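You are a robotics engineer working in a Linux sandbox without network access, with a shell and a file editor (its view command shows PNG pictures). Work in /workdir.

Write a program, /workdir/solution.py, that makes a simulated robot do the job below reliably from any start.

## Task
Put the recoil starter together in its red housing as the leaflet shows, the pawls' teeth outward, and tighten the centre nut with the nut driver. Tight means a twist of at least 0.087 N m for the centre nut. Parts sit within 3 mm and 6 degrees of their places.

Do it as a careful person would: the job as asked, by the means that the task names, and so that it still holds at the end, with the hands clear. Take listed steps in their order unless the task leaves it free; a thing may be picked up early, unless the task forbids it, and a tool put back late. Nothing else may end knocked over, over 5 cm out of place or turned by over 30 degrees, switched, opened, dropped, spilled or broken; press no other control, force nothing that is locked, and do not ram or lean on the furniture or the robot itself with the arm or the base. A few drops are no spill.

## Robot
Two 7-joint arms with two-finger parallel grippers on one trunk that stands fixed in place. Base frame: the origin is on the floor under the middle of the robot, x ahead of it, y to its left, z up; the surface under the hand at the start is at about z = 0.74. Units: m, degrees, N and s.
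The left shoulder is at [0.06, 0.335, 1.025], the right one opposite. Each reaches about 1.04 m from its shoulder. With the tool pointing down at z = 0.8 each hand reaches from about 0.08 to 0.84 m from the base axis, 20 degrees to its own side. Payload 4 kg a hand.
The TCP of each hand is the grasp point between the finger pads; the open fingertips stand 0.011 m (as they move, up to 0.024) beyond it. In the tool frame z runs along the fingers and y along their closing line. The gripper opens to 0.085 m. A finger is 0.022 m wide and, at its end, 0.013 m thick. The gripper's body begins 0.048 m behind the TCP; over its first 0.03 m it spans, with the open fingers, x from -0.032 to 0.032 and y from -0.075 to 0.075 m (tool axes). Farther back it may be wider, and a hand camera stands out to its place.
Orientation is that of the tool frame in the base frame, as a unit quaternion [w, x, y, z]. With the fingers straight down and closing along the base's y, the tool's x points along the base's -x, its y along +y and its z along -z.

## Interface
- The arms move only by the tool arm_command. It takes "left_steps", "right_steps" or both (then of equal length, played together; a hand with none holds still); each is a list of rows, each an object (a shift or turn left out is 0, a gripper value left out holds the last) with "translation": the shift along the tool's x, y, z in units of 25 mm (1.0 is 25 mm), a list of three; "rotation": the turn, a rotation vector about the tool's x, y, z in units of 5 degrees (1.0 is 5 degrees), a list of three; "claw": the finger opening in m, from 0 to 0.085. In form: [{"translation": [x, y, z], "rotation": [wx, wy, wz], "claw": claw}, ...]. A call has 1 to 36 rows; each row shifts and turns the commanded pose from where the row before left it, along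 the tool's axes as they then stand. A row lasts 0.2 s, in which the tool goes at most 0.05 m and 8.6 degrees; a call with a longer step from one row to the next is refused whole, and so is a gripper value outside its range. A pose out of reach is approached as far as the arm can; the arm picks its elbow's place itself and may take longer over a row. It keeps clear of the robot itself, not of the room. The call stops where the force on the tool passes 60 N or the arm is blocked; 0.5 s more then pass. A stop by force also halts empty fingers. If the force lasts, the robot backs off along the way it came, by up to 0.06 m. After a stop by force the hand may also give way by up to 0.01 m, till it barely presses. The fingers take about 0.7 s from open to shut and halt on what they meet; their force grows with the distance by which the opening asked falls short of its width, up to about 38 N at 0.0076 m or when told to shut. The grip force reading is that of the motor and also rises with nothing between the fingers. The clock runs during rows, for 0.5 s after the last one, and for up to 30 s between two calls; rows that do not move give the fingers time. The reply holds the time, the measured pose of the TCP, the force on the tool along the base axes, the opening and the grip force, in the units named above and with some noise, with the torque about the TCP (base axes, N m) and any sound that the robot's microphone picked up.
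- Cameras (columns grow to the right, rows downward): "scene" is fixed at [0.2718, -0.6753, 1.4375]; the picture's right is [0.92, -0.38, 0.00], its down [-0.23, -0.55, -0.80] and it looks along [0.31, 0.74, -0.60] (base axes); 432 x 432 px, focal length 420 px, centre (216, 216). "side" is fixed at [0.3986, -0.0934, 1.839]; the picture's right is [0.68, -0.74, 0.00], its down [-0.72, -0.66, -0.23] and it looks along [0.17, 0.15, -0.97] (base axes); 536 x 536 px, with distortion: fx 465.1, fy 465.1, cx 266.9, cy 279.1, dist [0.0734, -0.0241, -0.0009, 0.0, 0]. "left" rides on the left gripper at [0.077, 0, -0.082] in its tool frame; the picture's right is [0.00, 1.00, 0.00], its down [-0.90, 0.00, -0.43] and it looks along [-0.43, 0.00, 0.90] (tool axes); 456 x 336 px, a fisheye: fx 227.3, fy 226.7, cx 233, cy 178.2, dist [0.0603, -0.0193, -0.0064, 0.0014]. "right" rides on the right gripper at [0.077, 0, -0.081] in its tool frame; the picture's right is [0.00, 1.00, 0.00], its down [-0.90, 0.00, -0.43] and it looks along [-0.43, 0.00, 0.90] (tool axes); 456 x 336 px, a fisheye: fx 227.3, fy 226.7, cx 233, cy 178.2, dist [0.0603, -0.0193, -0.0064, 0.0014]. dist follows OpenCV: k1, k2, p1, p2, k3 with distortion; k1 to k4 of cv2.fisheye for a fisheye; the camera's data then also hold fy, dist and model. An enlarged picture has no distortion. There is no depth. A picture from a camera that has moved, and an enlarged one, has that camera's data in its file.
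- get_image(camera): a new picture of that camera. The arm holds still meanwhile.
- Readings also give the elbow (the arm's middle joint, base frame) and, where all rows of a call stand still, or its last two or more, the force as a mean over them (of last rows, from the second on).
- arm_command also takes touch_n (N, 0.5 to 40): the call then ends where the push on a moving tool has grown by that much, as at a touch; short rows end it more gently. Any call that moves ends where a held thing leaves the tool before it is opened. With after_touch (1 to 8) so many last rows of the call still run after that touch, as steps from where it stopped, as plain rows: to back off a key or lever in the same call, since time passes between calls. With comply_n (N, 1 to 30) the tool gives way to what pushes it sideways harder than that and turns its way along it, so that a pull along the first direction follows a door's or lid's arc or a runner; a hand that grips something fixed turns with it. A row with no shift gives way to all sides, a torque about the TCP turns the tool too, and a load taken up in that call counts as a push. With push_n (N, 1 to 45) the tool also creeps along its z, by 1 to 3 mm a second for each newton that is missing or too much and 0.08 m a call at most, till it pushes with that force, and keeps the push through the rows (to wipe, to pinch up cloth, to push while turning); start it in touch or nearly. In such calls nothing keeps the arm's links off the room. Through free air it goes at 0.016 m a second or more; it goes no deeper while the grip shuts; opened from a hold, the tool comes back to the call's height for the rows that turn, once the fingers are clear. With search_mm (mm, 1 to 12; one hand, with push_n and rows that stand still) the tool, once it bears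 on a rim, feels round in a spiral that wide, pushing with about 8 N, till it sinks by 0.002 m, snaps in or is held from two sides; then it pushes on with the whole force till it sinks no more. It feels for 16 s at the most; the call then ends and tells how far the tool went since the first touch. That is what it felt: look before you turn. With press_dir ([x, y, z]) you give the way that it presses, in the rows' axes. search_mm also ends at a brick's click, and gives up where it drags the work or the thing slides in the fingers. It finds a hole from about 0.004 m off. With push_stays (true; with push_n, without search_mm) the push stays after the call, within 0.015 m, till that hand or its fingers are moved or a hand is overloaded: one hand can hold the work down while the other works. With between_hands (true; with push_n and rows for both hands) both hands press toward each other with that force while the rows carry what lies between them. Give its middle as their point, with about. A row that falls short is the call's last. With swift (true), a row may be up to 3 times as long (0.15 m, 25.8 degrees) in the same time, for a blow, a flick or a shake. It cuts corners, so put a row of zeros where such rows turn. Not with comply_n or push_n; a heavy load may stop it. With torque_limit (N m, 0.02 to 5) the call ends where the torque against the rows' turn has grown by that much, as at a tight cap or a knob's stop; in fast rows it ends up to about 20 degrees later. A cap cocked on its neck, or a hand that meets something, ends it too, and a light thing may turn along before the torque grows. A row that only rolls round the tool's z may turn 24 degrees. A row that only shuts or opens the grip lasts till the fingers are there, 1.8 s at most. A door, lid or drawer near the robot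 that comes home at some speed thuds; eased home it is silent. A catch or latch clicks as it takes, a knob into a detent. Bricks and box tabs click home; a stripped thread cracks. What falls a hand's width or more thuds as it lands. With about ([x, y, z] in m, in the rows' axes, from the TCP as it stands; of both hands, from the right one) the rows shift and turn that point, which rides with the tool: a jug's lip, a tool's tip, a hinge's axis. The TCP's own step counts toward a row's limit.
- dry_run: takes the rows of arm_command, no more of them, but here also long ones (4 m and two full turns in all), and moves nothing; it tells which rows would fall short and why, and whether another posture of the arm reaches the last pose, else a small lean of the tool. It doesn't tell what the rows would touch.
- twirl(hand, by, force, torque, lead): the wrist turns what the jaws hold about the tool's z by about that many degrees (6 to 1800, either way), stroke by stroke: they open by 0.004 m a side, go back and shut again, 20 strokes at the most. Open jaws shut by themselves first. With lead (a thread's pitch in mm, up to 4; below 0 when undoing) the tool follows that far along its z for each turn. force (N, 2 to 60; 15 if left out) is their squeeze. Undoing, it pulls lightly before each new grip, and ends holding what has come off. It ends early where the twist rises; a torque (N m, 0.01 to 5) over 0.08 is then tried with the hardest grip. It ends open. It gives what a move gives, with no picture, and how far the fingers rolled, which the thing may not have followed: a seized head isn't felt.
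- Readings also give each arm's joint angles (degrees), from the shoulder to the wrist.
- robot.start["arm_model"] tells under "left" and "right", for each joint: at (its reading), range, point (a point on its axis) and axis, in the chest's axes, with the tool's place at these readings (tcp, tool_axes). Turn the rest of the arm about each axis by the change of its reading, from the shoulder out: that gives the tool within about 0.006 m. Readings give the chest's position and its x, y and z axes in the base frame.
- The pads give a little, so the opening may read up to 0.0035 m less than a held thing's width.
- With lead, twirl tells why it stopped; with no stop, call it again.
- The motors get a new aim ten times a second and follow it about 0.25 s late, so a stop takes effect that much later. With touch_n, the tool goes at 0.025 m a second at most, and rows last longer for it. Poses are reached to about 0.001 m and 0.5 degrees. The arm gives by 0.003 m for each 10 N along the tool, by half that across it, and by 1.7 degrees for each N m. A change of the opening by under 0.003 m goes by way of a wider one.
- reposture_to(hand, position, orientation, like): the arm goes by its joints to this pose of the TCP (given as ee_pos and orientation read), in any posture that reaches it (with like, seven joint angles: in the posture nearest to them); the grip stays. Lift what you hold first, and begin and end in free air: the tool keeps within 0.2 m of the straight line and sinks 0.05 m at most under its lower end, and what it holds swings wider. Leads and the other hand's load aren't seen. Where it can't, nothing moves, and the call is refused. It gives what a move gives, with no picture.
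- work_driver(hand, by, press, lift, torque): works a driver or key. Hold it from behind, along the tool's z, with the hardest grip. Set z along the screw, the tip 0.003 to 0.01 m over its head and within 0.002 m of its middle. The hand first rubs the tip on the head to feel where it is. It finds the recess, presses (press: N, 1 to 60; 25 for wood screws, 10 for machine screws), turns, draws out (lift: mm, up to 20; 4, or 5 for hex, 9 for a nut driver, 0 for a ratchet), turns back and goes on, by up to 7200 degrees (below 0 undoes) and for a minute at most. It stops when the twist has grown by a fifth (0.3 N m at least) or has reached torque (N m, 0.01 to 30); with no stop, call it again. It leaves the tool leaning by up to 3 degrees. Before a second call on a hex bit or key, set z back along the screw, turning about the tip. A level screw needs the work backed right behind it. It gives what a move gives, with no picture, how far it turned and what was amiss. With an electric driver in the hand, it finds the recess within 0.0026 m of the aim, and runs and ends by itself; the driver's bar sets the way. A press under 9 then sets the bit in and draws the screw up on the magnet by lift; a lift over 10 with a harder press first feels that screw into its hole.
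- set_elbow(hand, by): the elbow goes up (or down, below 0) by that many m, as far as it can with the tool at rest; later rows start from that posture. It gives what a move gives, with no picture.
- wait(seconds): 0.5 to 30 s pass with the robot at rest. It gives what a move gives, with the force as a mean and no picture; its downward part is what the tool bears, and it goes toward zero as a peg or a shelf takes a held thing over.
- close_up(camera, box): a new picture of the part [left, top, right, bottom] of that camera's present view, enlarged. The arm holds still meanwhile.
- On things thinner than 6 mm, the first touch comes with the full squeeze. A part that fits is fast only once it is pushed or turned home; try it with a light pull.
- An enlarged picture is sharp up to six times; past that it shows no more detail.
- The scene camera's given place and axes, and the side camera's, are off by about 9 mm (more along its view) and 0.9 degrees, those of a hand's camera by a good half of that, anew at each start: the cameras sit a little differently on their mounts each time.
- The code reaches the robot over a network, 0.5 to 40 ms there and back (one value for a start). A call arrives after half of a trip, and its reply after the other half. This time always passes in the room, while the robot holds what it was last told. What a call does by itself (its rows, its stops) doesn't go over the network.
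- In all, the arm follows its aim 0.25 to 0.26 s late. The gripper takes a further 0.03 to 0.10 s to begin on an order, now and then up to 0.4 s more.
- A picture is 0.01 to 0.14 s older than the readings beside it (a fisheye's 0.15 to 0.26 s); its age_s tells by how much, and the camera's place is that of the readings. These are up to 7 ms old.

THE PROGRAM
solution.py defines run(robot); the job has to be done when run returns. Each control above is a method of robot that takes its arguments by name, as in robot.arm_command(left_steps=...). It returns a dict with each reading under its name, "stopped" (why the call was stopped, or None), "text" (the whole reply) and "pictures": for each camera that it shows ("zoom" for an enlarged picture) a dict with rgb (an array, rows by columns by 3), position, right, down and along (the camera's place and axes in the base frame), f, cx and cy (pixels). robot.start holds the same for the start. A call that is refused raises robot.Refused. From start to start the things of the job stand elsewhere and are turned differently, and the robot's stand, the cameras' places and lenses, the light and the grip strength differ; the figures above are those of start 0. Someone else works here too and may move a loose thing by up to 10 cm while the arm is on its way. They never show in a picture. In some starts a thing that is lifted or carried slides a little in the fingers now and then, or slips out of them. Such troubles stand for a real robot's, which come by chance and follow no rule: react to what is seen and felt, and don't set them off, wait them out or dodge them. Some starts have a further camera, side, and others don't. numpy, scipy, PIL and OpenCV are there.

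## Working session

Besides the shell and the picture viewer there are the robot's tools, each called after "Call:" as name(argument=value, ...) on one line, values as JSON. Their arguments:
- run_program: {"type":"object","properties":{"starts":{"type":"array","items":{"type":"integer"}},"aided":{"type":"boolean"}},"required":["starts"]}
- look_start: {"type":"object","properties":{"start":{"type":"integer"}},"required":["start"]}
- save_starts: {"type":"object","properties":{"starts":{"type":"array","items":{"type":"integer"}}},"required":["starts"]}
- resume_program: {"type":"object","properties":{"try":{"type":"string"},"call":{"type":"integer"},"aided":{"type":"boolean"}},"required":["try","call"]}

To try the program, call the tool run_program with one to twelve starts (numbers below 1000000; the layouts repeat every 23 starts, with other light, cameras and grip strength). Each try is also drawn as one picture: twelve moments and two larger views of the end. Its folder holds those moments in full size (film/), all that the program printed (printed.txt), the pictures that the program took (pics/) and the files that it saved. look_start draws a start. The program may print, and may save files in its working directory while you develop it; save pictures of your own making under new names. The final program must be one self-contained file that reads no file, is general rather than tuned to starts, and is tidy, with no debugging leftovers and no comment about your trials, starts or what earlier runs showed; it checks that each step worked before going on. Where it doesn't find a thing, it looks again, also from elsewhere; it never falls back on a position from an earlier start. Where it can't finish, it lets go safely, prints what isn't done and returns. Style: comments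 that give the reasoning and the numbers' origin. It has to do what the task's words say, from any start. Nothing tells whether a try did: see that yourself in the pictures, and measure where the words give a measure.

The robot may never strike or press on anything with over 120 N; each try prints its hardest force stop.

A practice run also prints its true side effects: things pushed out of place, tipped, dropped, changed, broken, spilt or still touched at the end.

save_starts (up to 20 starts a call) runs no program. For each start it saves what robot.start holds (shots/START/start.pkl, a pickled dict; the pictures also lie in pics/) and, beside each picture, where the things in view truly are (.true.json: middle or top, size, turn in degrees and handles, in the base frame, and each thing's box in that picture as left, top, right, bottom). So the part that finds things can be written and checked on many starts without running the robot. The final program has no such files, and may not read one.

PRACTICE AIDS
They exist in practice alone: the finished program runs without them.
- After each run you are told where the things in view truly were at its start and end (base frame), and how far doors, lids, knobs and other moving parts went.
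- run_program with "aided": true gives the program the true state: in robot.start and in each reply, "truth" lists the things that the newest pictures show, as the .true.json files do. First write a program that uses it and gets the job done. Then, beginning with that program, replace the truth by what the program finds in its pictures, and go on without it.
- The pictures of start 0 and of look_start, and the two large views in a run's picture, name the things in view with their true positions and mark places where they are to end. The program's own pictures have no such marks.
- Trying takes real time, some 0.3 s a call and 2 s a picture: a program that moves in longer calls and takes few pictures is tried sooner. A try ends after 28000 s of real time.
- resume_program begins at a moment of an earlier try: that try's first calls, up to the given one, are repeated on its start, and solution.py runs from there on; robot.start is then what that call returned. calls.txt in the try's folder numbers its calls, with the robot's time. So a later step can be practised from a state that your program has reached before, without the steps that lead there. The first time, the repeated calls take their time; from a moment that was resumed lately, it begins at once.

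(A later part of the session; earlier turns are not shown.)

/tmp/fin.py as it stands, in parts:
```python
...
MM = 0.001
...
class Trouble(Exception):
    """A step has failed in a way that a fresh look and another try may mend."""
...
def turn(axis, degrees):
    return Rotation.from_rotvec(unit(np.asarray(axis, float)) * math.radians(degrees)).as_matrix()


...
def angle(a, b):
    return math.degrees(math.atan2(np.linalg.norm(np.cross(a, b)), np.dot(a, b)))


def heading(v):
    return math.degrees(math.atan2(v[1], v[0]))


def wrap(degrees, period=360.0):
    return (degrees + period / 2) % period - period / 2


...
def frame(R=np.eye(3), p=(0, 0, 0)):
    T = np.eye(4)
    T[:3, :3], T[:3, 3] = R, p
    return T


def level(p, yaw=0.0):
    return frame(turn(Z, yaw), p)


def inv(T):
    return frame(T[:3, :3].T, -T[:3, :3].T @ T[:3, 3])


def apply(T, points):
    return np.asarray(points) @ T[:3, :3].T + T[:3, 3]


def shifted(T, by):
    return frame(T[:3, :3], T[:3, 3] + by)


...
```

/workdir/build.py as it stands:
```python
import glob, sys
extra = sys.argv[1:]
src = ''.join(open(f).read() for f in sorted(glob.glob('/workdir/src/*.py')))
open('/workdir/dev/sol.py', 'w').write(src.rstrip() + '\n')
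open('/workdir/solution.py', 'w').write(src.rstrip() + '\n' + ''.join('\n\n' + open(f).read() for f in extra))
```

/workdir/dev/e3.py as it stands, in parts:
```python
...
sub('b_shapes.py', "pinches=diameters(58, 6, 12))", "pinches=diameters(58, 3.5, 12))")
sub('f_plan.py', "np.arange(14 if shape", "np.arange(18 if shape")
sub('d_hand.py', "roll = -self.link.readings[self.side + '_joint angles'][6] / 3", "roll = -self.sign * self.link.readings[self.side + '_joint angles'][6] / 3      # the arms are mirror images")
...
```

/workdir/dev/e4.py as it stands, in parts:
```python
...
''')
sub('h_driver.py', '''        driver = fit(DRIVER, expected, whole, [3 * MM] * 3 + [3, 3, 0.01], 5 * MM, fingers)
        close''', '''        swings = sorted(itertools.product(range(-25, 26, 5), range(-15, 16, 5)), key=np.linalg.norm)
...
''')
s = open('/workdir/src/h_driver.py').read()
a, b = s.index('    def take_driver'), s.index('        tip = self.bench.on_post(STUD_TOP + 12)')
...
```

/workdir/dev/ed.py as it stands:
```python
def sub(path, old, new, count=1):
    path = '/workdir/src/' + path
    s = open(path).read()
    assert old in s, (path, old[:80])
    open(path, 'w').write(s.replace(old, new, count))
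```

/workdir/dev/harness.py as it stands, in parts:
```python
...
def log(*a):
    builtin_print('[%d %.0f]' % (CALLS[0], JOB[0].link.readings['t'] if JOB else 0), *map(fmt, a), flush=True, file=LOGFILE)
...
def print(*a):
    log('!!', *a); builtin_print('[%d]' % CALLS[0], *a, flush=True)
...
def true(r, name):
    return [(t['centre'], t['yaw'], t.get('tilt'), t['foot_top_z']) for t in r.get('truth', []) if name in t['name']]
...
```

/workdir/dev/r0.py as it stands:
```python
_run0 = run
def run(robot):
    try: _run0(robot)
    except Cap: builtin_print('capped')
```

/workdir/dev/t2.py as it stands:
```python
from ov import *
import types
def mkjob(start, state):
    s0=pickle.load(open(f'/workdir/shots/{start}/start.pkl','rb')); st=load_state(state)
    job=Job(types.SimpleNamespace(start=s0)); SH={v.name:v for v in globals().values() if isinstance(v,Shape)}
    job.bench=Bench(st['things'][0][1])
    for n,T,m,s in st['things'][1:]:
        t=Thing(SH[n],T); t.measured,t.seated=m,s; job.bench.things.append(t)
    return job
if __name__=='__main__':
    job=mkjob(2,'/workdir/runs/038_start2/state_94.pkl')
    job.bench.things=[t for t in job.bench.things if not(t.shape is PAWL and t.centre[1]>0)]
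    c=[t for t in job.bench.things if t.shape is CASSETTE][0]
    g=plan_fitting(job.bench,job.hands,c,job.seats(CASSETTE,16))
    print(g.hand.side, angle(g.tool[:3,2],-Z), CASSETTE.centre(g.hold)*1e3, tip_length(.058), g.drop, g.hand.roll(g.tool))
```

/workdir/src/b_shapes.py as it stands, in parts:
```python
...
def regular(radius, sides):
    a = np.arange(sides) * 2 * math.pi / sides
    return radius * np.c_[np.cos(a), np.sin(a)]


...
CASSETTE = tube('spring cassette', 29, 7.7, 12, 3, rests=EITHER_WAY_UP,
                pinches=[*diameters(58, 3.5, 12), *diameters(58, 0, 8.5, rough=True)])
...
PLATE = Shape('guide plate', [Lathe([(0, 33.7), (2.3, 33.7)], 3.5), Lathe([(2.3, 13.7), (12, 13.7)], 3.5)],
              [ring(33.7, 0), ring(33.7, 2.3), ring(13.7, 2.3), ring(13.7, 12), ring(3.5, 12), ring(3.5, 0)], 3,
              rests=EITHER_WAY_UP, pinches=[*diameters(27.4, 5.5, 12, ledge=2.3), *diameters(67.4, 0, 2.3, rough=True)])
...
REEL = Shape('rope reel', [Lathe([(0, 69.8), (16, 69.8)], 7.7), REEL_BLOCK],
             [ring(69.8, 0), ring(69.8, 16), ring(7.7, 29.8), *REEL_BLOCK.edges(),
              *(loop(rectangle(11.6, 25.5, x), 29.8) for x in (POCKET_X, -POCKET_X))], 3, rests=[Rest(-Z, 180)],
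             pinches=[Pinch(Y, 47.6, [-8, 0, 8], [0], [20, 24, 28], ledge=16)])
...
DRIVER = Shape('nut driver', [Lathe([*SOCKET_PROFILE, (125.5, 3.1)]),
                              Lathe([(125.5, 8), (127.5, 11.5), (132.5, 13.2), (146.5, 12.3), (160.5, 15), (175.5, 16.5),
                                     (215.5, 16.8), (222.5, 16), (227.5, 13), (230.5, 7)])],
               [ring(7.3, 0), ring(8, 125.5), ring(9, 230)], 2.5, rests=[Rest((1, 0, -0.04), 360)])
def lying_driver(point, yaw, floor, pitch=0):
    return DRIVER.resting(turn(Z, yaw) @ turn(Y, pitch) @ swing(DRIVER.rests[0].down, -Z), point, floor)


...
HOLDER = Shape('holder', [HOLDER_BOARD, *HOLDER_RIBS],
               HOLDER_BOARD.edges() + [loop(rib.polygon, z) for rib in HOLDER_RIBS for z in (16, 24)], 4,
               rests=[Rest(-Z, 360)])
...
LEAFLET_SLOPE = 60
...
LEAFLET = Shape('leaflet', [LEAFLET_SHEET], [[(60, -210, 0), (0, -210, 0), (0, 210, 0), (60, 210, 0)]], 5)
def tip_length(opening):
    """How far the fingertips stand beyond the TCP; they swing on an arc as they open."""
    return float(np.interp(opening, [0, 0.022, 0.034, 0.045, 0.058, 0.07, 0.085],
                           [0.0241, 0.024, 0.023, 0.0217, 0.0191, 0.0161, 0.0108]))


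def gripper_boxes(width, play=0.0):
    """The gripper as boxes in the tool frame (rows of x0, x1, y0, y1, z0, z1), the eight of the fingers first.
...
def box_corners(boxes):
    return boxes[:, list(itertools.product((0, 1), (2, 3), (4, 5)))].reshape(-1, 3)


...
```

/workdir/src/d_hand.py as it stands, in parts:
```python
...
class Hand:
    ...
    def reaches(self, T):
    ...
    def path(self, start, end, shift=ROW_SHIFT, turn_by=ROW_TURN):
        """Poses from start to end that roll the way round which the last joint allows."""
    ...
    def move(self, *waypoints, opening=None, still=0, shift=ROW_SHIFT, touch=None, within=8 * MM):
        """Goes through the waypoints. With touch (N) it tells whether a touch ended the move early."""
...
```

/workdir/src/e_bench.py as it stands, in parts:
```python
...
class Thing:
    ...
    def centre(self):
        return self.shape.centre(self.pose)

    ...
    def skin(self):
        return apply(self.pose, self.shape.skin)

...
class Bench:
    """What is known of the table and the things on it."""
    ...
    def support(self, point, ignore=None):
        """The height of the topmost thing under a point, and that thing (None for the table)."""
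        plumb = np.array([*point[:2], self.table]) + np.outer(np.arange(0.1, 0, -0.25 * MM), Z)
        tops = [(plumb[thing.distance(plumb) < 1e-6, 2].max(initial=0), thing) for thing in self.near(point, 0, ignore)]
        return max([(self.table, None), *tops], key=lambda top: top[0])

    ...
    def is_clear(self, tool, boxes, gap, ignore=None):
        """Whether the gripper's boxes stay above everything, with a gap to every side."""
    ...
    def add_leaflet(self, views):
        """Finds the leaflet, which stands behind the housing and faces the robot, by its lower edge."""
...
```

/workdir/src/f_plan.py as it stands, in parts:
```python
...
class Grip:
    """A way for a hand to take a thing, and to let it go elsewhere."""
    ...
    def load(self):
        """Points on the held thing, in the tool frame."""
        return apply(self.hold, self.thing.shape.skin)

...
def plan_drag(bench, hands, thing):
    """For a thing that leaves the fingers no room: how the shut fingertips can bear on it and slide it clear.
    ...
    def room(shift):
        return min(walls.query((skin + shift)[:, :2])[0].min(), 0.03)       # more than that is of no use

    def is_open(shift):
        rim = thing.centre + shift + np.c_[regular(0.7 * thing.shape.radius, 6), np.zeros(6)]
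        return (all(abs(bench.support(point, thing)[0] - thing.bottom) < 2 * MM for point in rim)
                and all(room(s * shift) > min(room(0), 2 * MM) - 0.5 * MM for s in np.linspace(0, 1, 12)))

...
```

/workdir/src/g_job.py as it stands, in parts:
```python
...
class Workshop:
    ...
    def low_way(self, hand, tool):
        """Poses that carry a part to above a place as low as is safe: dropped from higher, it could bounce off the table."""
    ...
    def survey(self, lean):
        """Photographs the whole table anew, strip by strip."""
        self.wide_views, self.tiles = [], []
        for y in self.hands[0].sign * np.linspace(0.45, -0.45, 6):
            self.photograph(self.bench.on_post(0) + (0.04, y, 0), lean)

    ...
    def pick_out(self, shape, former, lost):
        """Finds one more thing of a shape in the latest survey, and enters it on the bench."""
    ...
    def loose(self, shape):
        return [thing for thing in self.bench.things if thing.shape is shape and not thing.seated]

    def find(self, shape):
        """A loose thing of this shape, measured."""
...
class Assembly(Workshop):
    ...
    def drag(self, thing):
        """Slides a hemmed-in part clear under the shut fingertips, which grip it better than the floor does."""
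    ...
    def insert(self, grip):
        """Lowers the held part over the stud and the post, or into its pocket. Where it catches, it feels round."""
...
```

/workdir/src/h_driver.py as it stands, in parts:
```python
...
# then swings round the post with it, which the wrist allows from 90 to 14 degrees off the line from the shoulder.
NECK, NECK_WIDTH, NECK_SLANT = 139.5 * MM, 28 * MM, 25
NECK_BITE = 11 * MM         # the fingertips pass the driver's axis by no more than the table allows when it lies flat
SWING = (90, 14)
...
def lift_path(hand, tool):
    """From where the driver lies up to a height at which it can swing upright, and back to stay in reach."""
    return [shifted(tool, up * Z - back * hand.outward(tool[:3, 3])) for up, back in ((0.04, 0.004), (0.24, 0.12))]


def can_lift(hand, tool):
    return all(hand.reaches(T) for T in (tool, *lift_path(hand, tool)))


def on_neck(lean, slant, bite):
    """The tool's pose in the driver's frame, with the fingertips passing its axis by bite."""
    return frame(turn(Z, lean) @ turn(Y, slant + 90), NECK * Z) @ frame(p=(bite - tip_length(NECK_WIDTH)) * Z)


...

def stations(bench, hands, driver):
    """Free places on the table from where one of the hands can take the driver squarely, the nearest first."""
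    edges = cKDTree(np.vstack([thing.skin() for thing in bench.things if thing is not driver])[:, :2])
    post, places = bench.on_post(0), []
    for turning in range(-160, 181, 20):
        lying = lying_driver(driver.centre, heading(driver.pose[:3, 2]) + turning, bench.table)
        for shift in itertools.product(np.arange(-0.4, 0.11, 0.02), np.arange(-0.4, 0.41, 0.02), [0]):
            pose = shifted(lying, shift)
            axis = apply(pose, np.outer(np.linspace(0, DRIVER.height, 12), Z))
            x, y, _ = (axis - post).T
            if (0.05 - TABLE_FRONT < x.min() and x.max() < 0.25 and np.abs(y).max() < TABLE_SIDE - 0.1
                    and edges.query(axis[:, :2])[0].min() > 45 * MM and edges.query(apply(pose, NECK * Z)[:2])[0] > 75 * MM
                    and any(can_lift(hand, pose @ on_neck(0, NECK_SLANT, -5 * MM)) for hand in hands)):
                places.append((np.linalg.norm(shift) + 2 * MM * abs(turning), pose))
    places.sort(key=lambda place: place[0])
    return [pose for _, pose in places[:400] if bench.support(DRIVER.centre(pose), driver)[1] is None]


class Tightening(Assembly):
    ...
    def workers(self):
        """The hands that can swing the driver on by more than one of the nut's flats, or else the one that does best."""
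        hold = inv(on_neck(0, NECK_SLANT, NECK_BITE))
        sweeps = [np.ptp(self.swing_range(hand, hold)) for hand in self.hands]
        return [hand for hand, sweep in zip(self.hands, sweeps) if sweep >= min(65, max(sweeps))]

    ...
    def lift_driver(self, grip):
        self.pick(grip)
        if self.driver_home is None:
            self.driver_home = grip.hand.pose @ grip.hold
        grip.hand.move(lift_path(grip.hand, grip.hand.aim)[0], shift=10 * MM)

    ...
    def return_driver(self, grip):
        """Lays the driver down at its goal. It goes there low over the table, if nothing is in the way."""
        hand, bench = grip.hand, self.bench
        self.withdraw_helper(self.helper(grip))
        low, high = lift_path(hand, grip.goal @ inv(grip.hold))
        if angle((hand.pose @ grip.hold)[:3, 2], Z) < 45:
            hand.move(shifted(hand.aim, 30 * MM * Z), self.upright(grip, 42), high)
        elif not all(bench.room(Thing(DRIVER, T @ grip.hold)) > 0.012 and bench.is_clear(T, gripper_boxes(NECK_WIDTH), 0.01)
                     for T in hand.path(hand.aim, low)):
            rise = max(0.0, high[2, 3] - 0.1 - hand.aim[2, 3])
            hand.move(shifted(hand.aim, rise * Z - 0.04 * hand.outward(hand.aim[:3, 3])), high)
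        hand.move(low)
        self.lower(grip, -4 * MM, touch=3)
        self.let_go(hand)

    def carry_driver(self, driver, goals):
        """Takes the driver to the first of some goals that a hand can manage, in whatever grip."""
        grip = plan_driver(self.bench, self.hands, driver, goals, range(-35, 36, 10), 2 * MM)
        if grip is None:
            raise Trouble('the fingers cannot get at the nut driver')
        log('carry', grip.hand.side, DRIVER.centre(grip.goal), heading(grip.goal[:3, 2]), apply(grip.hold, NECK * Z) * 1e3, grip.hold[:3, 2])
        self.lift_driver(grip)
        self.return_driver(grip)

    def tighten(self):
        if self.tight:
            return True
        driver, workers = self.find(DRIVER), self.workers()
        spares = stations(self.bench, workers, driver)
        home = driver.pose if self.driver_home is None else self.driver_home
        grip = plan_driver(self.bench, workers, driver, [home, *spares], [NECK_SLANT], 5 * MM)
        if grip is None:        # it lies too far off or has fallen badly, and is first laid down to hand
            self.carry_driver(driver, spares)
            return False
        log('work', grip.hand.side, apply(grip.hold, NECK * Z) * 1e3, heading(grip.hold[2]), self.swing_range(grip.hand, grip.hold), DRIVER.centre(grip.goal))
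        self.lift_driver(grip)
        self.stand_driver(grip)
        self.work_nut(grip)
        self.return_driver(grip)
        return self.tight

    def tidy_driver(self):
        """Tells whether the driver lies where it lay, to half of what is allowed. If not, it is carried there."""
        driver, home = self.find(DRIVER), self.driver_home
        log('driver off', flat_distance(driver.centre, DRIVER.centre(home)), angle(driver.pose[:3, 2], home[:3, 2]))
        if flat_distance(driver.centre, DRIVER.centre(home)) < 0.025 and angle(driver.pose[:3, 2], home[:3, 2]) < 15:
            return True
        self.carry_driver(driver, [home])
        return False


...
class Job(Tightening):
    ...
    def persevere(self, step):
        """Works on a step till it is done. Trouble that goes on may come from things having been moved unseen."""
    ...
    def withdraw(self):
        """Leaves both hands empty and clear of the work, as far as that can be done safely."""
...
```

View /workdir/runs/055_start14/film.png

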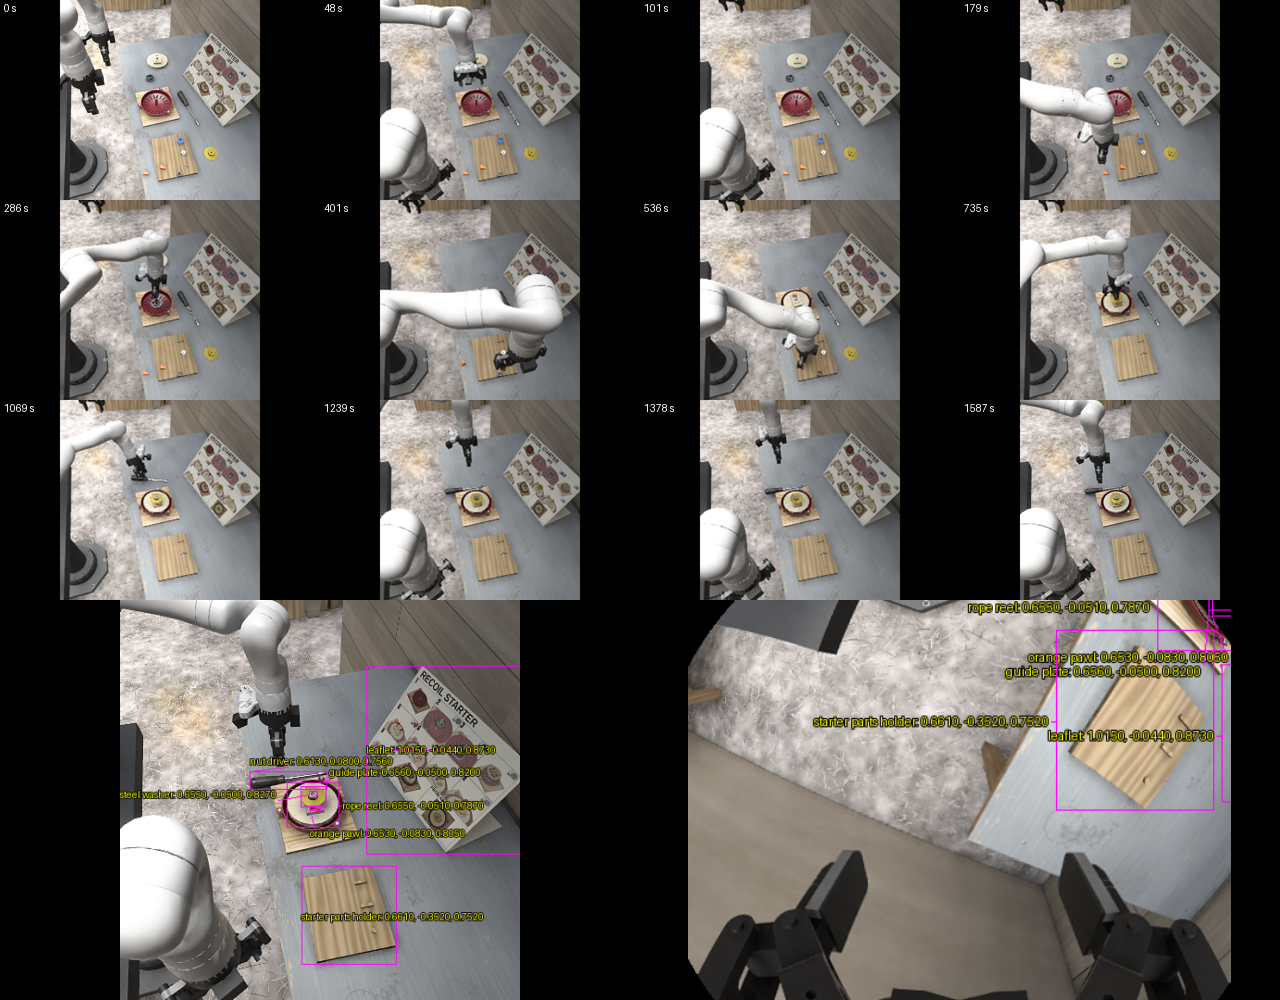

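```bash
cd /workdir
python3 - <<'EOF'
import sys; sys.path.insert(0,'dev')
from ed import sub
s=open('src/h_driver.py').read()
a=s.index('def on_neck('); b=s.index('def stations(')
s=s[:a]+'''def on_driver(place, lean, slant, bite):
    """The tool's pose in the driver's frame, at some place along it and with the fingertips passing its axis by bite."""
    return frame(turn(Z, lean) @ turn(Y, slant + 90), place * Z) @ frame(p=(bite - tip_length(WIDTH_AT[place])) * Z)


def plan_driver(bench, hands, driver, place, goals):
    """The deepest grip on the driver's neck or shaft, with the first of the goals at which it can lay it down; or None.

    The hand may have to lean round the driver to reach it, and the lower finger then meets the table sooner."""
    width = WIDTH_AT[place]
    slants, play, least_bite = ([NECK_SLANT], 6 * MM, 5 * MM) if place == NECK else (range(-24, 25, 8), 4 * MM, 3 * MM)
    pads = box_corners(gripper_boxes(width, 4 * MM)[[0, 1, 4, 5]])
    options = []
    for hand, slant, lean, spare in itertools.product(hands, slants, range(-32, 33, 2), (0, 3 * MM)):
        tool = driver.pose @ on_driver(place, lean, slant, 0)
        bite = min((driver.bottom + 0.8 * MM - apply(tool, pads)[:, 2].min()) / tool[2, 2], NECK_BITE) - spare
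        hold = inv(on_driver(place, lean, slant, bite))
        if bite > least_bite and can_lift(hand, driver.pose @ inv(hold)):
            options.append((bite - 0.02 * MM * abs(lean), Grip(hand, driver, width, driver.pose @ inv(hold), hold, 0, play)))

    def has_room(grip, pose):
        tool = pose @ inv(grip.hold)
        return can_lift(grip.hand, tool) and bench.is_clear(tool, gripper_boxes(width, play), 2 * MM, driver)

    for _, grip in sorted(options, key=lambda option: -option[0]):
        if has_room(grip, driver.pose):     # at the goal, a touch of the table only ends the move
            grip.goal = next((goal for goal in goals if has_room(grip, shifted(goal, 3 * MM * Z))), None)
            if grip.goal is not None:
                return grip
    return None


'''+s[b:]
open('src/h_driver.py','w').write(s)
sub('h_driver.py', '''NECK, NECK_WIDTH, NECK_SLANT = 139.5 * MM, 28 * MM, 25
''', '''# Merely to move the driver it is taken by the shaft, near its centre of mass, where the fingers need less room.
NECK, SHAFT = 139.5 * MM, 105 * MM
WIDTH_AT = {NECK: 28 * MM, SHAFT: 7 * MM}
NECK_SLANT = 25
''')
sub('h_driver.py', "pose @ on_neck(0, NECK_SLANT, -5 * MM)", "pose @ on_driver(NECK, 0, NECK_SLANT, -5 * MM)")
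sub('h_driver.py', "hold = inv(on_neck(0, NECK_SLANT, NECK_BITE))", "hold = inv(on_driver(NECK, 0, NECK_SLANT, NECK_BITE))")
sub('h_driver.py', '''        """Lays the driver down at its goal. It goes there low over the table, if nothing is in the way."""
        hand, bench = grip.hand, self.bench
''', '''        """Lays the driver down at its goal. It goes there low over the table, as far as the arm reaches."""
        hand = grip.hand
''')
sub('h_driver.py', '''        elif not all(bench.room(Thing(DRIVER, T @ grip.hold)) > 0.012 and bench.is_clear(T, gripper_boxes(NECK_WIDTH), 0.01)
                     for T in hand.path(hand.aim, low)):
            rise''', '''        elif all(map(hand.reaches, way := self.low_way(hand, low))):
            hand.move(*way)
        else:
            rise''')
sub('h_driver.py', '''    def carry_driver(self, driver, goals):
        """Takes the driver to the first of some goals that a hand can manage, in whatever grip."""
        grip = plan_driver(self.bench, self.hands, driver, goals, range(-35, 36, 10), 2 * MM)
        if grip is None:
            raise Trouble('the fingers cannot get at the nut driver')
        log('carry', grip.hand.side, DRIVER.centre(grip.goal), heading(grip.goal[:3, 2]), apply(grip.hold, NECK * Z) * 1e3, grip.hold[:3, 2])
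        self.lift_driver(grip)
        self.return_driver(grip)
''', '''    def carry_driver(self, driver, goals):
        """Takes the driver to the first of some goals that a hand can manage. Tells whether there was one."""
        grip = plan_driver(self.bench, self.hands, driver, SHAFT, goals)
        if grip is None:
            return False
        log('carry', grip.hand.side, DRIVER.centre(grip.goal), heading(grip.goal[:3, 2]), apply(grip.hold, SHAFT * Z) * 1e3, grip.hold[:3, 2], heading(grip.hold[2]))
        self.lift_driver(grip)
        self.return_driver(grip)
        return True

    def bring_to_hand(self, driver, hands):
        """Lays a driver that lies too far off, or has fallen badly, where one of some hands can take it well."""
        if not self.carry_driver(driver, stations(self.bench, hands, driver)):
            raise Trouble('the fingers cannot get at the nut driver')
''')
sub('h_driver.py', '''        spares = stations(self.bench, workers, driver)
        home = driver.pose if self.driver_home is None else self.driver_home
        grip = plan_driver(self.bench, workers, driver, [home, *spares], [NECK_SLANT], 5 * MM)
        if grip is None:        # it lies too far off or has fallen badly, and is first laid down to hand
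            self.carry_driver(driver, spares)
            return False
''', '''        home = driver.pose if self.driver_home is None else self.driver_home
        grip = plan_driver(self.bench, workers, driver, NECK, [home, *stations(self.bench, workers, driver)])
        if grip is None:
            self.bring_to_hand(driver, workers)
            return False
''')
sub('h_driver.py', '''        self.carry_driver(driver, [home])
        return False
''', '''        if not self.carry_driver(driver, [home]):
            self.bring_to_hand(driver, self.hands)
        return False
''')
EOF
grep -n "NECK_WIDTH\|on_neck" src/*.py; python3 build.py dev/harness.py dev/r0.py && cd dev && cat > t7.py <<'EOF'
from t2 import *
import time, glob, types
import sol
def job_at(px,py,dx,dy,yaw):
    s0=pickle.load(open('/workdir/shots/0/start.pkl','rb')); job=Job(types.SimpleNamespace(start=s0))
    B=job.bench=Bench(level([px,py,.74],0))
    B.things.append(Thing(HOLDER,level([px-.0,py-.29,.74],-90)))
    B.things.append(Thing(LEAFLET,frame(turn(Y,-LEAFLET_SLOPE),[px+.29,py,.74])))
    B.things.append(Thing(REEL,level([px,py,.773],90)))
    d=Thing(DRIVER,lying_driver([px+dx,py+dy,0],yaw,.74)); B.things.append(d)
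    return job,d
def desc(g): return f'{g.hand.side} bite {24-apply(g.hold,(NECK if g.width>.02 else SHAFT)*Z)[2]*1e3:.1f} lean {heading(g.hold[2]):.0f} slant {math.degrees(math.asin(-g.hold[2,2])):.0f}'
def lowok(job,g):
    h=g.hand; h.grip=g; job.bench.things.remove(g.thing); h.aim=lift_path(h,g.tool)[0]
    way=job.low_way(h,lift_path(h,g.goal@inv(g.hold))[0]); ok=all(map(h.reaches,way)); h.grip=None; job.bench.things.append(g.thing)
    return ' low' if ok else ' HIGH'
if __name__=='__main__':
 for px,py in [(.555,.05),(.605,-.05),(.605,-.1),(.655,.15),(.655,.05),(.655,0),(.655,-.05),(.655,-.1),(.705,.15),(.705,-.1)]:
  for dx,dy,yaw in [(.15,.04,85),(.2,-.07,98)]:
    job,d=job_at(px,py,dx,dy,yaw); B=job.bench; t0=time.time()
    W=job.workers()
    sp=stations(B,W,d); home=d.pose; out=''
    g=plan_driver(B,W,d,NECK,[home,*sp])
    if g is None:
        c=plan_driver(B,job.hands,d,SHAFT,sp)
        if c is None: out='NO CARRY'
        else:
            out=f'carry {desc(c)}{lowok(job,c)} by {(DRIVER.centre(c.goal)-d.centre)[:2].round(2)} turn {wrap(heading(c.goal[:3,2])-yaw):.0f};'
            d.pose=c.goal; g=plan_driver(B,W,d,NECK,[home,*stations(B,W,d)])
            b=plan_driver(B,job.hands,d,SHAFT,[home]); out+=' back '+(desc(b)+lowok(job,b) if b else 'NONE')
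    print((px,py),(dx,dy),len(sp),out,'work',desc(g) if g else None,'%.0fs'%(time.time()-t0),flush=True)
EOF
python3 t7.py
```

```text
(0.555, 0.05) (0.15, 0.04) 400  work left bite 11.2 lean 0 slant 25 2s
(0.555, 0.05) (0.2, -0.07) 400  work left bite 11.2 lean 0 slant 25 3s
(0.605, -0.05) (0.15, 0.04) 400  work left bite 10.3 lean -2 slant 25 3s
(0.605, -0.05) (0.2, -0.07) 400 carry right bite 9.8 lean -10 slant -0 low by [-0.02 -0.22] turn -0; back right bite 9.8 lean -10 slant -0 low work right bite 11.2 lean 0 slant 25 5s
(0.605, -0.1) (0.15, 0.04) 400  work left bite 8.4 lean -6 slant 25 3s
(0.605, -0.1) (0.2, -0.07) 400 carry right bite 10.3 lean -8 slant -0 low by [-0.02 -0.16] turn -0; back right bite 10.3 lean -8 slant -0 low work right bite 11.2 lean 0 slant 25 4s
(0.655, 0.15) (0.15, 0.04) 400  work left bite 7.5 lean -8 slant 25 2s
(0.655, 0.15) (0.2, -0.07) 400  work left bite 5.7 lean -12 slant 25 2s
(0.655, 0.05) (0.15, 0.04) 400  work left bite 7.5 lean -8 slant 25 2s
(0.655, 0.05) (0.2, -0.07) 400 carry right bite 6.8 lean -24 slant -0 low by [-0.22  0.32] turn 40; back right bite 6.8 lean -24 slant -0 low work left bite 11.2 lean 0 slant 25 5s
(0.655, 0) (0.15, 0.04) 400  work left bite 6.6 lean -10 slant 25 3s
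(0.655, 0) (0.2, -0.07) 400 carry right bite 7.2 lean -22 slant -0 low by [-0.26  0.36] turn -0; back right bite 7.2 lean -22 slant -0 low work left bite 11.2 lean 0 slant 25 4s
(0.655, -0.05) (0.15, 0.04) 119 carry left bite 5.7 lean -14 slant 24 low by [-0.1   0.16] turn 80; back left bite 5.7 lean -14 slant 24 low work right bite 11.2 lean 0 slant 25 4s
(0.655, -0.05) (0.2, -0.07) 112 carry right bite 8.0 lean -18 slant -0 low by [-0.2   0.28] turn 60; back right bite 8.0 lean -18 slant -0 low work right bite 11.2 lean 0 slant 25 3s
(0.655, -0.1) (0.15, 0.04) 215 NO CARRY work None 2s
(0.655, -0.1) (0.2, -0.07) 176 carry right bite 8.5 lean -16 slant -0 low by [-0.16  0.26] turn 60; back right bite 8.5 lean -16 slant -0 low work right bite 11.2 lean 0 slant 25 3s
(0.705, 0.15) (0.15, 0.04) 400 NO CARRY work None 2s
(0.705, 0.15) (0.2, -0.07) 400 carry left bite 5.0 lean -30 slant 8 low by [-0.06  0.24] turn 20; back left bite 5.0 lean -30 slant 8 low work left bite 11.2 lean 0 slant 25 3s
(0.705, -0.1) (0.15, 0.04) 102 NO CARRY work None 1s
(0.705, -0.1) (0.2, -0.07) 97 carry right bite 6.4 lean -26 slant -0 low by [-0.2   0.28] turn 60; back right bite 6.4 lean -26 slant -0 low work right bite 11.2 lean 0 slant 25 3s
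```

```bash
cd /workdir && python3 - <<'EOF'
import glob, json, re
import numpy as np
for s in range(12):
    T={}
    for f in glob.glob(f'shots/{s}/pics/*.true.json'):
        d=json.load(open(f)); d=d if isinstance(d,list) else d.get('things',d)
        for t in d: T[t['name']]=t
    dr=[t for n,t in T.items() if 'driver' in n]
    hs=[t for n,t in T.items() if 'housing' in n]
    print(s,[(t['centre'],t['yaw']) for t in dr],[t['centre'] for t in hs])
EOF
for f in runs/0[45]*/log.txt; do h=$(grep -m1 "      housing" $f); d=$(grep -m1 "      nut driver" $f); [ -n "$d" ] && echo $f $h $d; done | awk '{print $1,$3,$4,$10,$11}' | sort -t_ -k2 -u
```

```text
0 [] []
1 [([0.728, 0.135, 0.755], -80.0)] []
2 [] []
3 [([0.712, 0.078, 0.755], -95.0)] []
4 [([0.741, 0.201, 0.755], -81.0)] []
5 [([0.698, 0.08, 0.755], -91.0)] []
6 [] []
7 [([0.747, 0.22, 0.755], -80.0)] []
8 [([0.73, 0.103, 0.755], -82.0)] []
9 [] []
10 [] []
11 [] []
runs/052_start0/log.txt [0.555, 0.05, [0.725, 0.02,
runs/050_start1/log.txt [0.555, 0.1, [0.725, 0.136,
runs/048_start1/log.txt [0.555, 0.1, [0.726, 0.136,
runs/042_start10/log.txt [0.555, 0.1, [0.725, 0.131,
runs/043_start10/log.txt [0.555, 0.1, [0.726, 0.132,
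runs/050_start11/log.txt [0.555, 0.1, [0.719, 0.106,
runs/053_start12/log.txt [0.555, 0.05, [0.72, 0.043,
runs/053_start13/log.txt [0.605, 0.15, [0.761, 0.161,
runs/055_start14/log.txt [0.655, -0.05, [0.819, -0.11,
runs/054_start14/log.txt [0.655, -0.05, [0.819, -0.111,
runs/053_start14/log.txt [0.655, -0.05, [0.82, -0.109,
runs/053_start15/log.txt [0.605, -0.05, [0.807, -0.124,
runs/041_start2/log.txt [0.555, 0.05, [0.749, 0.078,
runs/043_start2/log.txt [0.555, 0.05, [0.75, 0.076,
runs/050_start2/log.txt [0.555, 0.05, [0.751, 0.077,
runs/042_start23/log.txt [0.555, 0.05, [0.724, 0.019,
runs/052_start24/log.txt [0.555, 0.1, [0.726, 0.133,
runs/043_start5/log.txt [0.555, 0.1, [0.697, 0.081,
runs/048_start5/log.txt [0.555, 0.1, [0.7, 0.082,
runs/048_start6/log.txt [0.505, -0.0, [0.703, 0.022,
runs/041_start8/log.txt [0.555, 0.1, [0.727, 0.105,
runs/050_start9/log.txt [0.505, 0.1, [0.716, 0.073,
```

```bash
cd /workdir && python3 - <<'EOF'
import sys; sys.path.insert(0,'dev')
from ed import sub
s=open('src/h_driver.py').read()
a=s.index('def on_driver('); b=s.index('def stations(')
s=s[:a]+'''def on_driver(place, slant, lean, bite):
    """The tool's pose in the driver's frame, at some place along it and with the fingertips passing its axis by bite."""
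    return frame(turn(Z, lean) @ turn(Y, slant + 90), place * Z) @ frame(p=(bite - tip_length(WIDTH_AT[place])) * Z)


def plan_driver(bench, hands, driver, ways, goals):
    """The firmest of some ways to grip the driver, with the first goal at which it can lay it down; or None.

    The hand may have to lean round the driver to reach it, and the lower finger then meets the table sooner."""
    options = []
    for hand, (place, slant), lean, spare in itertools.product(hands, ways, range(-32, 33, 2), (0, 3 * MM)):
        width, play = WIDTH_AT[place], 6 * MM if place == NECK else 4 * MM
        tool = driver.pose @ on_driver(place, slant, lean, 0)
        pads = apply(tool, box_corners(gripper_boxes(width, 4 * MM)[[0, 1, 4, 5]]))
        bite = min((driver.bottom + 0.8 * MM - pads[:, 2].min()) / tool[2, 2], NECK_BITE) - spare
        hold = inv(on_driver(place, slant, lean, bite))
        # The thick neck slides out of the pads' ends sooner than the shaft does.
        merit = bite - (5 if place == NECK else 2.5) * MM
        if merit > (0 if ways == [WORKING] else -2 * MM) and can_lift(hand, driver.pose @ inv(hold)):
            options.append((merit - 0.02 * MM * abs(lean), Grip(hand, driver, width, driver.pose @ inv(hold), hold, 0, play)))

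    def has_room(grip, pose):
        tool = pose @ inv(grip.hold)
        return can_lift(grip.hand, tool) and bench.is_clear(tool, gripper_boxes(grip.width, grip.play), 2 * MM, driver)

    for _, grip in sorted(options, key=lambda option: -option[0]):
        if has_room(grip, driver.pose):     # at the goal, a touch of the table only ends the move
            grip.goal = next((goal for goal in goals if has_room(grip, shifted(goal, 3 * MM * Z))), None)
            if grip.goal is not None:
                return grip
    return None


'''+s[b:]
s=s.replace('''        # The thick neck slides out of the pads' ends sooner than the shaft does.
        merit = bite - (5 if place == NECK else 2.5) * MM
        if merit > (0 if ways == [WORKING] else -2 * MM) and can_lift(hand, driver.pose @ inv(hold)):
            options.append((merit - 0.02 * MM * abs(lean), Grip(hand, driver, width, driver.pose @ inv(hold), hold, 0, play)))
''','''        if bite > (5 if ways == [WORKING] else 2.5) * MM and can_lift(hand, driver.pose @ inv(hold)):
            merit = bite - 0.15 * width - 0.02 * MM * abs(lean)     # the thick neck leaves the pads' ends sooner
            options.append((merit, Grip(hand, driver, width, driver.pose @ inv(hold), hold, 0, play)))
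''')
open('src/h_driver.py','w').write(s)
sub('h_driver.py', '''# Merely to move the driver it is taken by the shaft, near its centre of mass, where the fingers need less room.
NECK, SHAFT = 139.5 * MM, 105 * MM
WIDTH_AT = {NECK: 28 * MM, SHAFT: 7 * MM}
NECK_SLANT = 25
''', '''# Merely to move the driver it may be taken by the shaft, near its centre of mass, where the fingers need less room.
NECK, SHAFT = 139.5 * MM, 105 * MM      # places along the driver
WIDTH_AT = {NECK: 28 * MM, SHAFT: 7 * MM}
WORKING = (NECK, 25)                    # a place to grip, and the hand's slant toward the handle's end
CARRYING = [*((SHAFT, slant) for slant in range(-40, 25, 8)), *((NECK, slant) for slant in range(-35, 36, 10))]
''')
sub('h_driver.py', "on_driver(NECK, 0, NECK_SLANT, -5 * MM)", "on_driver(*WORKING, 0, -5 * MM)")
sub('h_driver.py', "on_driver(NECK, 0, NECK_SLANT, NECK_BITE)", "on_driver(*WORKING, 0, NECK_BITE)")
sub('h_driver.py', "driver, SHAFT, goals)", "driver, CARRYING, goals)")
sub('h_driver.py', "driver, NECK, [home,", "driver, [WORKING], [home,")
sub('h_driver.py', "apply(grip.hold, SHAFT * Z) * 1e3,", "grip.width, apply(grip.hold, (SHAFT if grip.width < .02 else NECK) * Z) * 1e3,")
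EOF
python3 build.py dev/harness.py dev/r0.py && cd dev && sed -i 's/d,NECK,/d,[WORKING],/g; s/d,SHAFT,/d,CARRYING,/g; s/{g.hand.side} bite/{g.hand.side} w{g.width*1e3:.0f} bite/' t7.py && python3 t7.py && cat > t9.py <<'EOF'
from t7 import *
job=mkjob(2,'/workdir/runs/055_start14/state_573.pkl'); B=job.bench
d=job.loose(DRIVER)[0]; home=lying_driver([.8219,-.1108,0],98.5,B.table)
for c,y in (([0.6118, 0.0787,0],178.1),([0.655,0.0795,0],180),([0.655,0.0795,0],0),([.655-.115,-.05,0],90),([.655+.115,-.05,0],90),([.655+.115,-.05,0],-90),([.66,-.2,0],0)):
    d.pose=lying_driver(c,y,B.table); t0=time.time()
    g=plan_driver(B,job.hands,d,CARRYING,[home]); s=plan_driver(B,job.hands,d,CARRYING,stations(B,job.hands,d))
    print(c,y,round(B.room(d)*1e3,1),g and desc(g),'|',s and desc(s), s and DRIVER.centre(s.goal), '%.0fs'%(time.time()-t0))
EOF
python3 t9.py
```

```text
(0.555, 0.05) (0.15, 0.04) 400  work left w28 bite 11.2 lean 0 slant 25 3s
(0.555, 0.05) (0.2, -0.07) 400  work left w28 bite 11.2 lean 0 slant 25 2s
(0.605, -0.05) (0.15, 0.04) 400  work left w28 bite 10.3 lean -2 slant 25 2s
(0.605, -0.05) (0.2, -0.07) 400 carry right w7 bite 9.8 lean -10 slant -0 low by [-0.02 -0.22] turn -0; back right w7 bite 9.8 lean -10 slant -0 low work right w28 bite 11.2 lean 0 slant 25 3s
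(0.605, -0.1) (0.15, 0.04) 400  work left w28 bite 8.4 lean -6 slant 25 2s
(0.605, -0.1) (0.2, -0.07) 400 carry right w7 bite 10.3 lean -8 slant -0 low by [-0.02 -0.16] turn -0; back right w7 bite 10.3 lean -8 slant -0 low work right w28 bite 11.2 lean 0 slant 25 3s
(0.655, 0.15) (0.15, 0.04) 400  work left w28 bite 7.5 lean -8 slant 25 2s
(0.655, 0.15) (0.2, -0.07) 400  work left w28 bite 5.7 lean -12 slant 25 1s
(0.655, 0.05) (0.15, 0.04) 400  work left w28 bite 7.5 lean -8 slant 25 1s
(0.655, 0.05) (0.2, -0.07) 400 carry right w7 bite 6.8 lean -24 slant -0 low by [-0.22  0.32] turn 40; back right w7 bite 6.8 lean -24 slant -0 low work left w28 bite 11.2 lean 0 slant 25 4s
(0.655, 0) (0.15, 0.04) 400  work left w28 bite 6.6 lean -10 slant 25 2s
(0.655, 0) (0.2, -0.07) 400 carry right w7 bite 7.2 lean -22 slant -0 low by [-0.26  0.36] turn -0; back right w7 bite 7.2 lean -22 slant -0 low work left w28 bite 11.2 lean 0 slant 25 4s
(0.655, -0.05) (0.15, 0.04) 119 carry left w7 bite 5.7 lean -14 slant 24 low by [-0.1   0.16] turn 80; back left w7 bite 5.7 lean -14 slant 24 low work right w28 bite 11.2 lean 0 slant 25 4s
(0.655, -0.05) (0.2, -0.07) 112 carry right w7 bite 8.0 lean -18 slant -0 low by [-0.2   0.28] turn 60; back right w7 bite 8.0 lean -18 slant -0 low work right w28 bite 11.2 lean 0 slant 25 4s
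(0.655, -0.1) (0.15, 0.04) 215 carry right w28 bite 7.4 lean -14 slant -5 low by [-0.12  0.16] turn 80; back left w7 bite 4.8 lean -18 slant 24 low work right w28 bite 11.2 lean 0 slant 25 5s
(0.655, -0.1) (0.2, -0.07) 176 carry right w7 bite 8.5 lean -16 slant -0 low by [-0.16  0.26] turn 60; back right w7 bite 8.5 lean -16 slant -0 low work right w28 bite 11.2 lean 0 slant 25 3s
(0.705, 0.15) (0.15, 0.04) 400 carry left w28 bite 7.4 lean -16 slant 5 low by [0.   0.14] turn 40; back left w7 bite 5.3 lean -16 slant 24 low work left w28 bite 11.2 lean 0 slant 25 4s
(0.705, 0.15) (0.2, -0.07) 400 carry left w7 bite 5.0 lean -30 slant 8 low by [-0.06  0.24] turn 20; back left w7 bite 5.0 lean -30 slant 8 low work left w28 bite 11.2 lean 0 slant 25 4s
(0.705, -0.1) (0.15, 0.04) 102 NO CARRY work None 2s
(0.705, -0.1) (0.2, -0.07) 97 carry right w7 bite 6.4 lean -26 slant -0 low by [-0.2   0.28] turn 60; back right w7 bite 6.4 lean -26 slant -0 low work right w28 bite 11.2 lean 0 slant 25 4s
[0.6118, 0.0787, 0] 178.1 0.8 None | left w7 bite 5.9 lean 28 slant -0 [0.67 0.14 0.75] 6s
[0.655, 0.0795, 0] 180 -0.6 None | left w7 bite 6.4 lean 26 slant -0 [0.68 0.14 0.75] 5s
[0.655, 0.0795, 0] 0 -0.7 right w7 bite 2.6 lean -24 slant -24 | left w7 bite 5.3 lean -24 slant -8 [0.66 0.22 0.75] 6s
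[0.54, -0.05, 0] 90 -0.5 right w28 bite 6.6 lean -18 slant 5 | right w28 bite 6.6 lean -18 slant 5 [0.6  0.23 0.75] 7s
[0.77, -0.05, 0] 90 -0.3 None | None None 5s
[0.77, -0.05, 0] -90 -0.4 None | None None 6s
[0.66, -0.2, 0] 0 18.6 None | right w7 bite 10.9 lean 0 slant -0 [ 0.68 -0.54  0.75] 4s
```

```bash
cd /workdir && python3 - <<'EOF'
import sys; sys.path.insert(0,'dev')
from ed import sub
sub('f_plan.py', "        rim = thing.centre + shift + np.c_[regular(0.7 * thing.shape.radius, 6), np.zeros(6)]\n        return (all(abs(bench.support(point, thing)[0] - thing.bottom) < 2 * MM for point in rim)",
 "        feet = 0.3 * thing.centre + 0.7 * skin[::len(skin) // 9] + shift\n        return (all(abs(bench.support(point, thing)[0] - thing.bottom) < 2 * MM for point in feet)")
sub('h_driver.py', "            raise Trouble('the fingers cannot get at the nut driver')\n", "            self.drag(driver)\n")
EOF
python3 build.py dev/harness.py dev/r0.py && cd dev && cat > t9.py <<'EOF'
from t7 import *
job=mkjob(2,'/workdir/runs/055_start14/state_573.pkl'); B=job.bench
d=job.loose(DRIVER)[0]; home=lying_driver([.8219,-.1108,0],98.5,B.table)
for c,y in (([.655+.116,-.05,0],90),([.655+.116,-.05,0],-90),([.655+.13,-.05,0],90),([.655+.14,-.05,0],90),([.655+.15,-.05,0],90),([.655+.16,-.05,0],90),([.655+.15,-.08,0],90),([.655+.15,-.02,0],90)):
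    d.pose=lying_driver(c,y,B.table); t0=time.time()
    s=plan_driver(B,job.hands,d,CARRYING,stations(B,job.hands,d)); p=None if s else plan_drag(B,job.hands,d)
    print(c,y,round(B.room(d)*1e3,1),s and desc(s), p and (p[0].side,p[1][:3,3].round(3),angle(p[1][:3,2],-Z),p[2].round(3)), '%.0fs'%(time.time()-t0))
EOF
python3 t9.py; cat t5.py | head -30
```

```text
[0.771, -0.05, 0] 90 0.7 None ('left', array([0.76, 0.05, 0.8 ]), 13.999999999985999, array([0.03, 0.01, 0.  ])) 10s
[0.771, -0.05, 0] -90 0.6 None ('right', array([ 0.77, -0.15,  0.8 ]), 13.999999999986002, array([0.04, 0.  , 0.  ])) 5s
[0.785, -0.05, 0] 90 13.8 right w7 bite 6.8 lean -10 slant -0 None 2s
[0.795, -0.05, 0] 90 23.8 right w7 bite 8.2 lean -6 slant -16 None 2s
[0.805, -0.05, 0] 90 33.8 right w7 bite 7.7 lean -8 slant -16 None 2s
[0.8150000000000001, -0.05, 0] 90 43.8 right w7 bite 8.0 lean -12 slant -8 None 2s
[0.805, -0.08, 0] 90 33.8 right w7 bite 8.4 lean -10 slant -8 None 2s
[0.805, -0.02, 0] 90 33.8 left w7 bite 3.2 lean -12 slant 24 None 3s
from t2 import *
import time
job=mkjob(1,'/workdir/runs/050_start1/state_93.pkl')
B=job.bench; post=B.on_post(0)
B.things=[t for t in B.things if not(t.shape is PAWL and t.centre[1]>0)]
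rng=np.random.default_rng(int(sys.argv[1]) if len(sys.argv)>1 else 0)
for i in range(24):
    shape=[PAWL,PAWL,NUT,SPRING,STEEL_WASHER,BLUE_WASHER][i%6]
    rest=shape.rests[rng.integers(len(shape.rests))]; R=turn(Z,rng.uniform(0,360))@swing(rest.down,-Z)
    a=rng.uniform(0,360); u=turn(Z,a)@X
    for r in np.arange(.078,.03,-.001):
        t=Thing(shape,shape.resting(R,post+r*u,B.table+.016))
        if np.hypot(*(t.skin()-post)[:,:2].T).max()<.0795-rng.uniform(0,.004): break
    B.things.append(t); t0=time.time()
    g=(rest.onto is not None and plan_move(B,job.hands,t,True)) or plan_move(B,job.hands,t,False); t1=time.time()
    d=plan_drag(B,job.hands,t); t2=time.time()
    out=''
    if d:
        t.pose=shifted(t.pose,d[2]); g2=(rest.onto is not None and plan_move(B,job.hands,t,True)) or plan_move(B,job.hands,t,False)
        out=f'shift {np.linalg.norm(d[2])*1e3:.0f} inward {-unit(d[2])@u:.2f} off {flat_distance(d[1][:3,3],t.centre-d[2])*1e3:.1f} then grip {bool(g2)}'
    print(shape.name,shape.rests.index(rest),'r %.0f'%(r*1e3),'grip',bool(g),'%.0fs'%(t1-t0),'drag',bool(d),'%.1fs'%(t2-t1),out,flush=True)
    B.things.remove(t)
```

```bash
cd /workdir && cat > dev/r16.py <<'EOF'
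def run(robot):
    job = Job(robot)
    try:
        job.persevere(job.get_ready)
        job.survey(0); job.bench.add_leaflet(job.wide_views)
        for shape in (HOLDER, REEL, PLATE, CASSETTE, DRIVER): job.pick_out(shape, [], False)
        for k in range(3):
            def away():
                job.bring_to_hand(job.find(DRIVER), job.workers() if k != 1 else job.hands); return True
            job.persevere(away)
            job.persevere(job.tidy_driver)
        job.withdraw()
    except Cap: builtin_print('capped')
EOF
python3 build.py dev/harness.py dev/r0.py dev/r16.py; cd dev; timeout 250 python3 t5.py | cut -c1-130
```

```text
pawl 5 r 62 grip False 3s drag True 0.2s shift 25 inward 0.82 off 6.7 then grip True
pawl 4 r 69 grip False 7s drag True 0.3s shift 25 inward 1.00 off 1.7 then grip True
centre nut 1 r 73 grip False 9s drag True 1.0s shift 35 inward 0.86 off 9.8 then grip True
friction spring 0 r 68 grip True 5s drag True 0.5s shift 25 inward 0.99 off 5.0 then grip True
steel washer 0 r 68 grip True 0s drag True 0.2s shift 25 inward 0.99 off 3.0 then grip False
blue washer 0 r 59 grip True 1s drag True 0.3s shift 15 inward 0.99 off 0.0 then grip True
pawl 0 r 64 grip True 0s drag True 0.2s shift 25 inward 0.85 off 2.6 then grip True
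pawl 5 r 60 grip True 2s drag True 0.3s shift 25 inward 0.82 off 4.5 then grip True
centre nut 0 r 70 grip True 3s drag True 0.7s shift 25 inward 0.99 off 6.0 then grip True
friction spring 0 r 68 grip True 5s drag True 0.5s shift 25 inward 0.99 off 5.0 then grip True
steel washer 0 r 67 grip True 0s drag True 0.3s shift 25 inward 0.95 off 3.0 then grip False
blue washer 0 r 59 grip True 1s drag True 0.2s shift 15 inward 1.00 off 0.0 then grip True
pawl 4 r 67 grip False 10s drag True 0.2s shift 25 inward 0.98 off 1.7 then grip True
pawl 4 r 67 grip True 4s drag True 0.2s shift 25 inward 0.96 off 1.7 then grip True
centre nut 1 r 72 grip False 7s drag True 0.9s shift 35 inward 0.87 off 8.8 then grip True
friction spring 1 r 65 grip False 10s drag True 0.3s shift 35 inward 0.82 off 2.7 then grip True
steel washer 0 r 67 grip True 0s drag True 0.3s shift 25 inward 0.96 off 3.0 then grip False
blue washer 0 r 58 grip True 1s drag True 0.2s shift 15 inward 1.00 off 0.0 then grip True
pawl 3 r 66 grip False 9s drag True 0.3s shift 25 inward 0.99 off 1.8 then grip True
pawl 5 r 62 grip True 4s drag True 0.2s shift 25 inward 0.90 off 6.7 then grip True
centre nut 0 r 74 grip False 8s drag True 5.7s shift 35 inward 0.88 off 10.7 then grip True
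friction spring 1 r 66 grip False 9s drag True 0.3s shift 25 inward 0.95 off 2.6 then grip True
steel washer 0 r 68 grip True 0s drag True 0.5s shift 25 inward 1.00 off 5.0 then grip False
blue washer 0 r 61 grip True 1s drag True 0.2s shift 15 inward 0.99 off 0.0 then grip True
```

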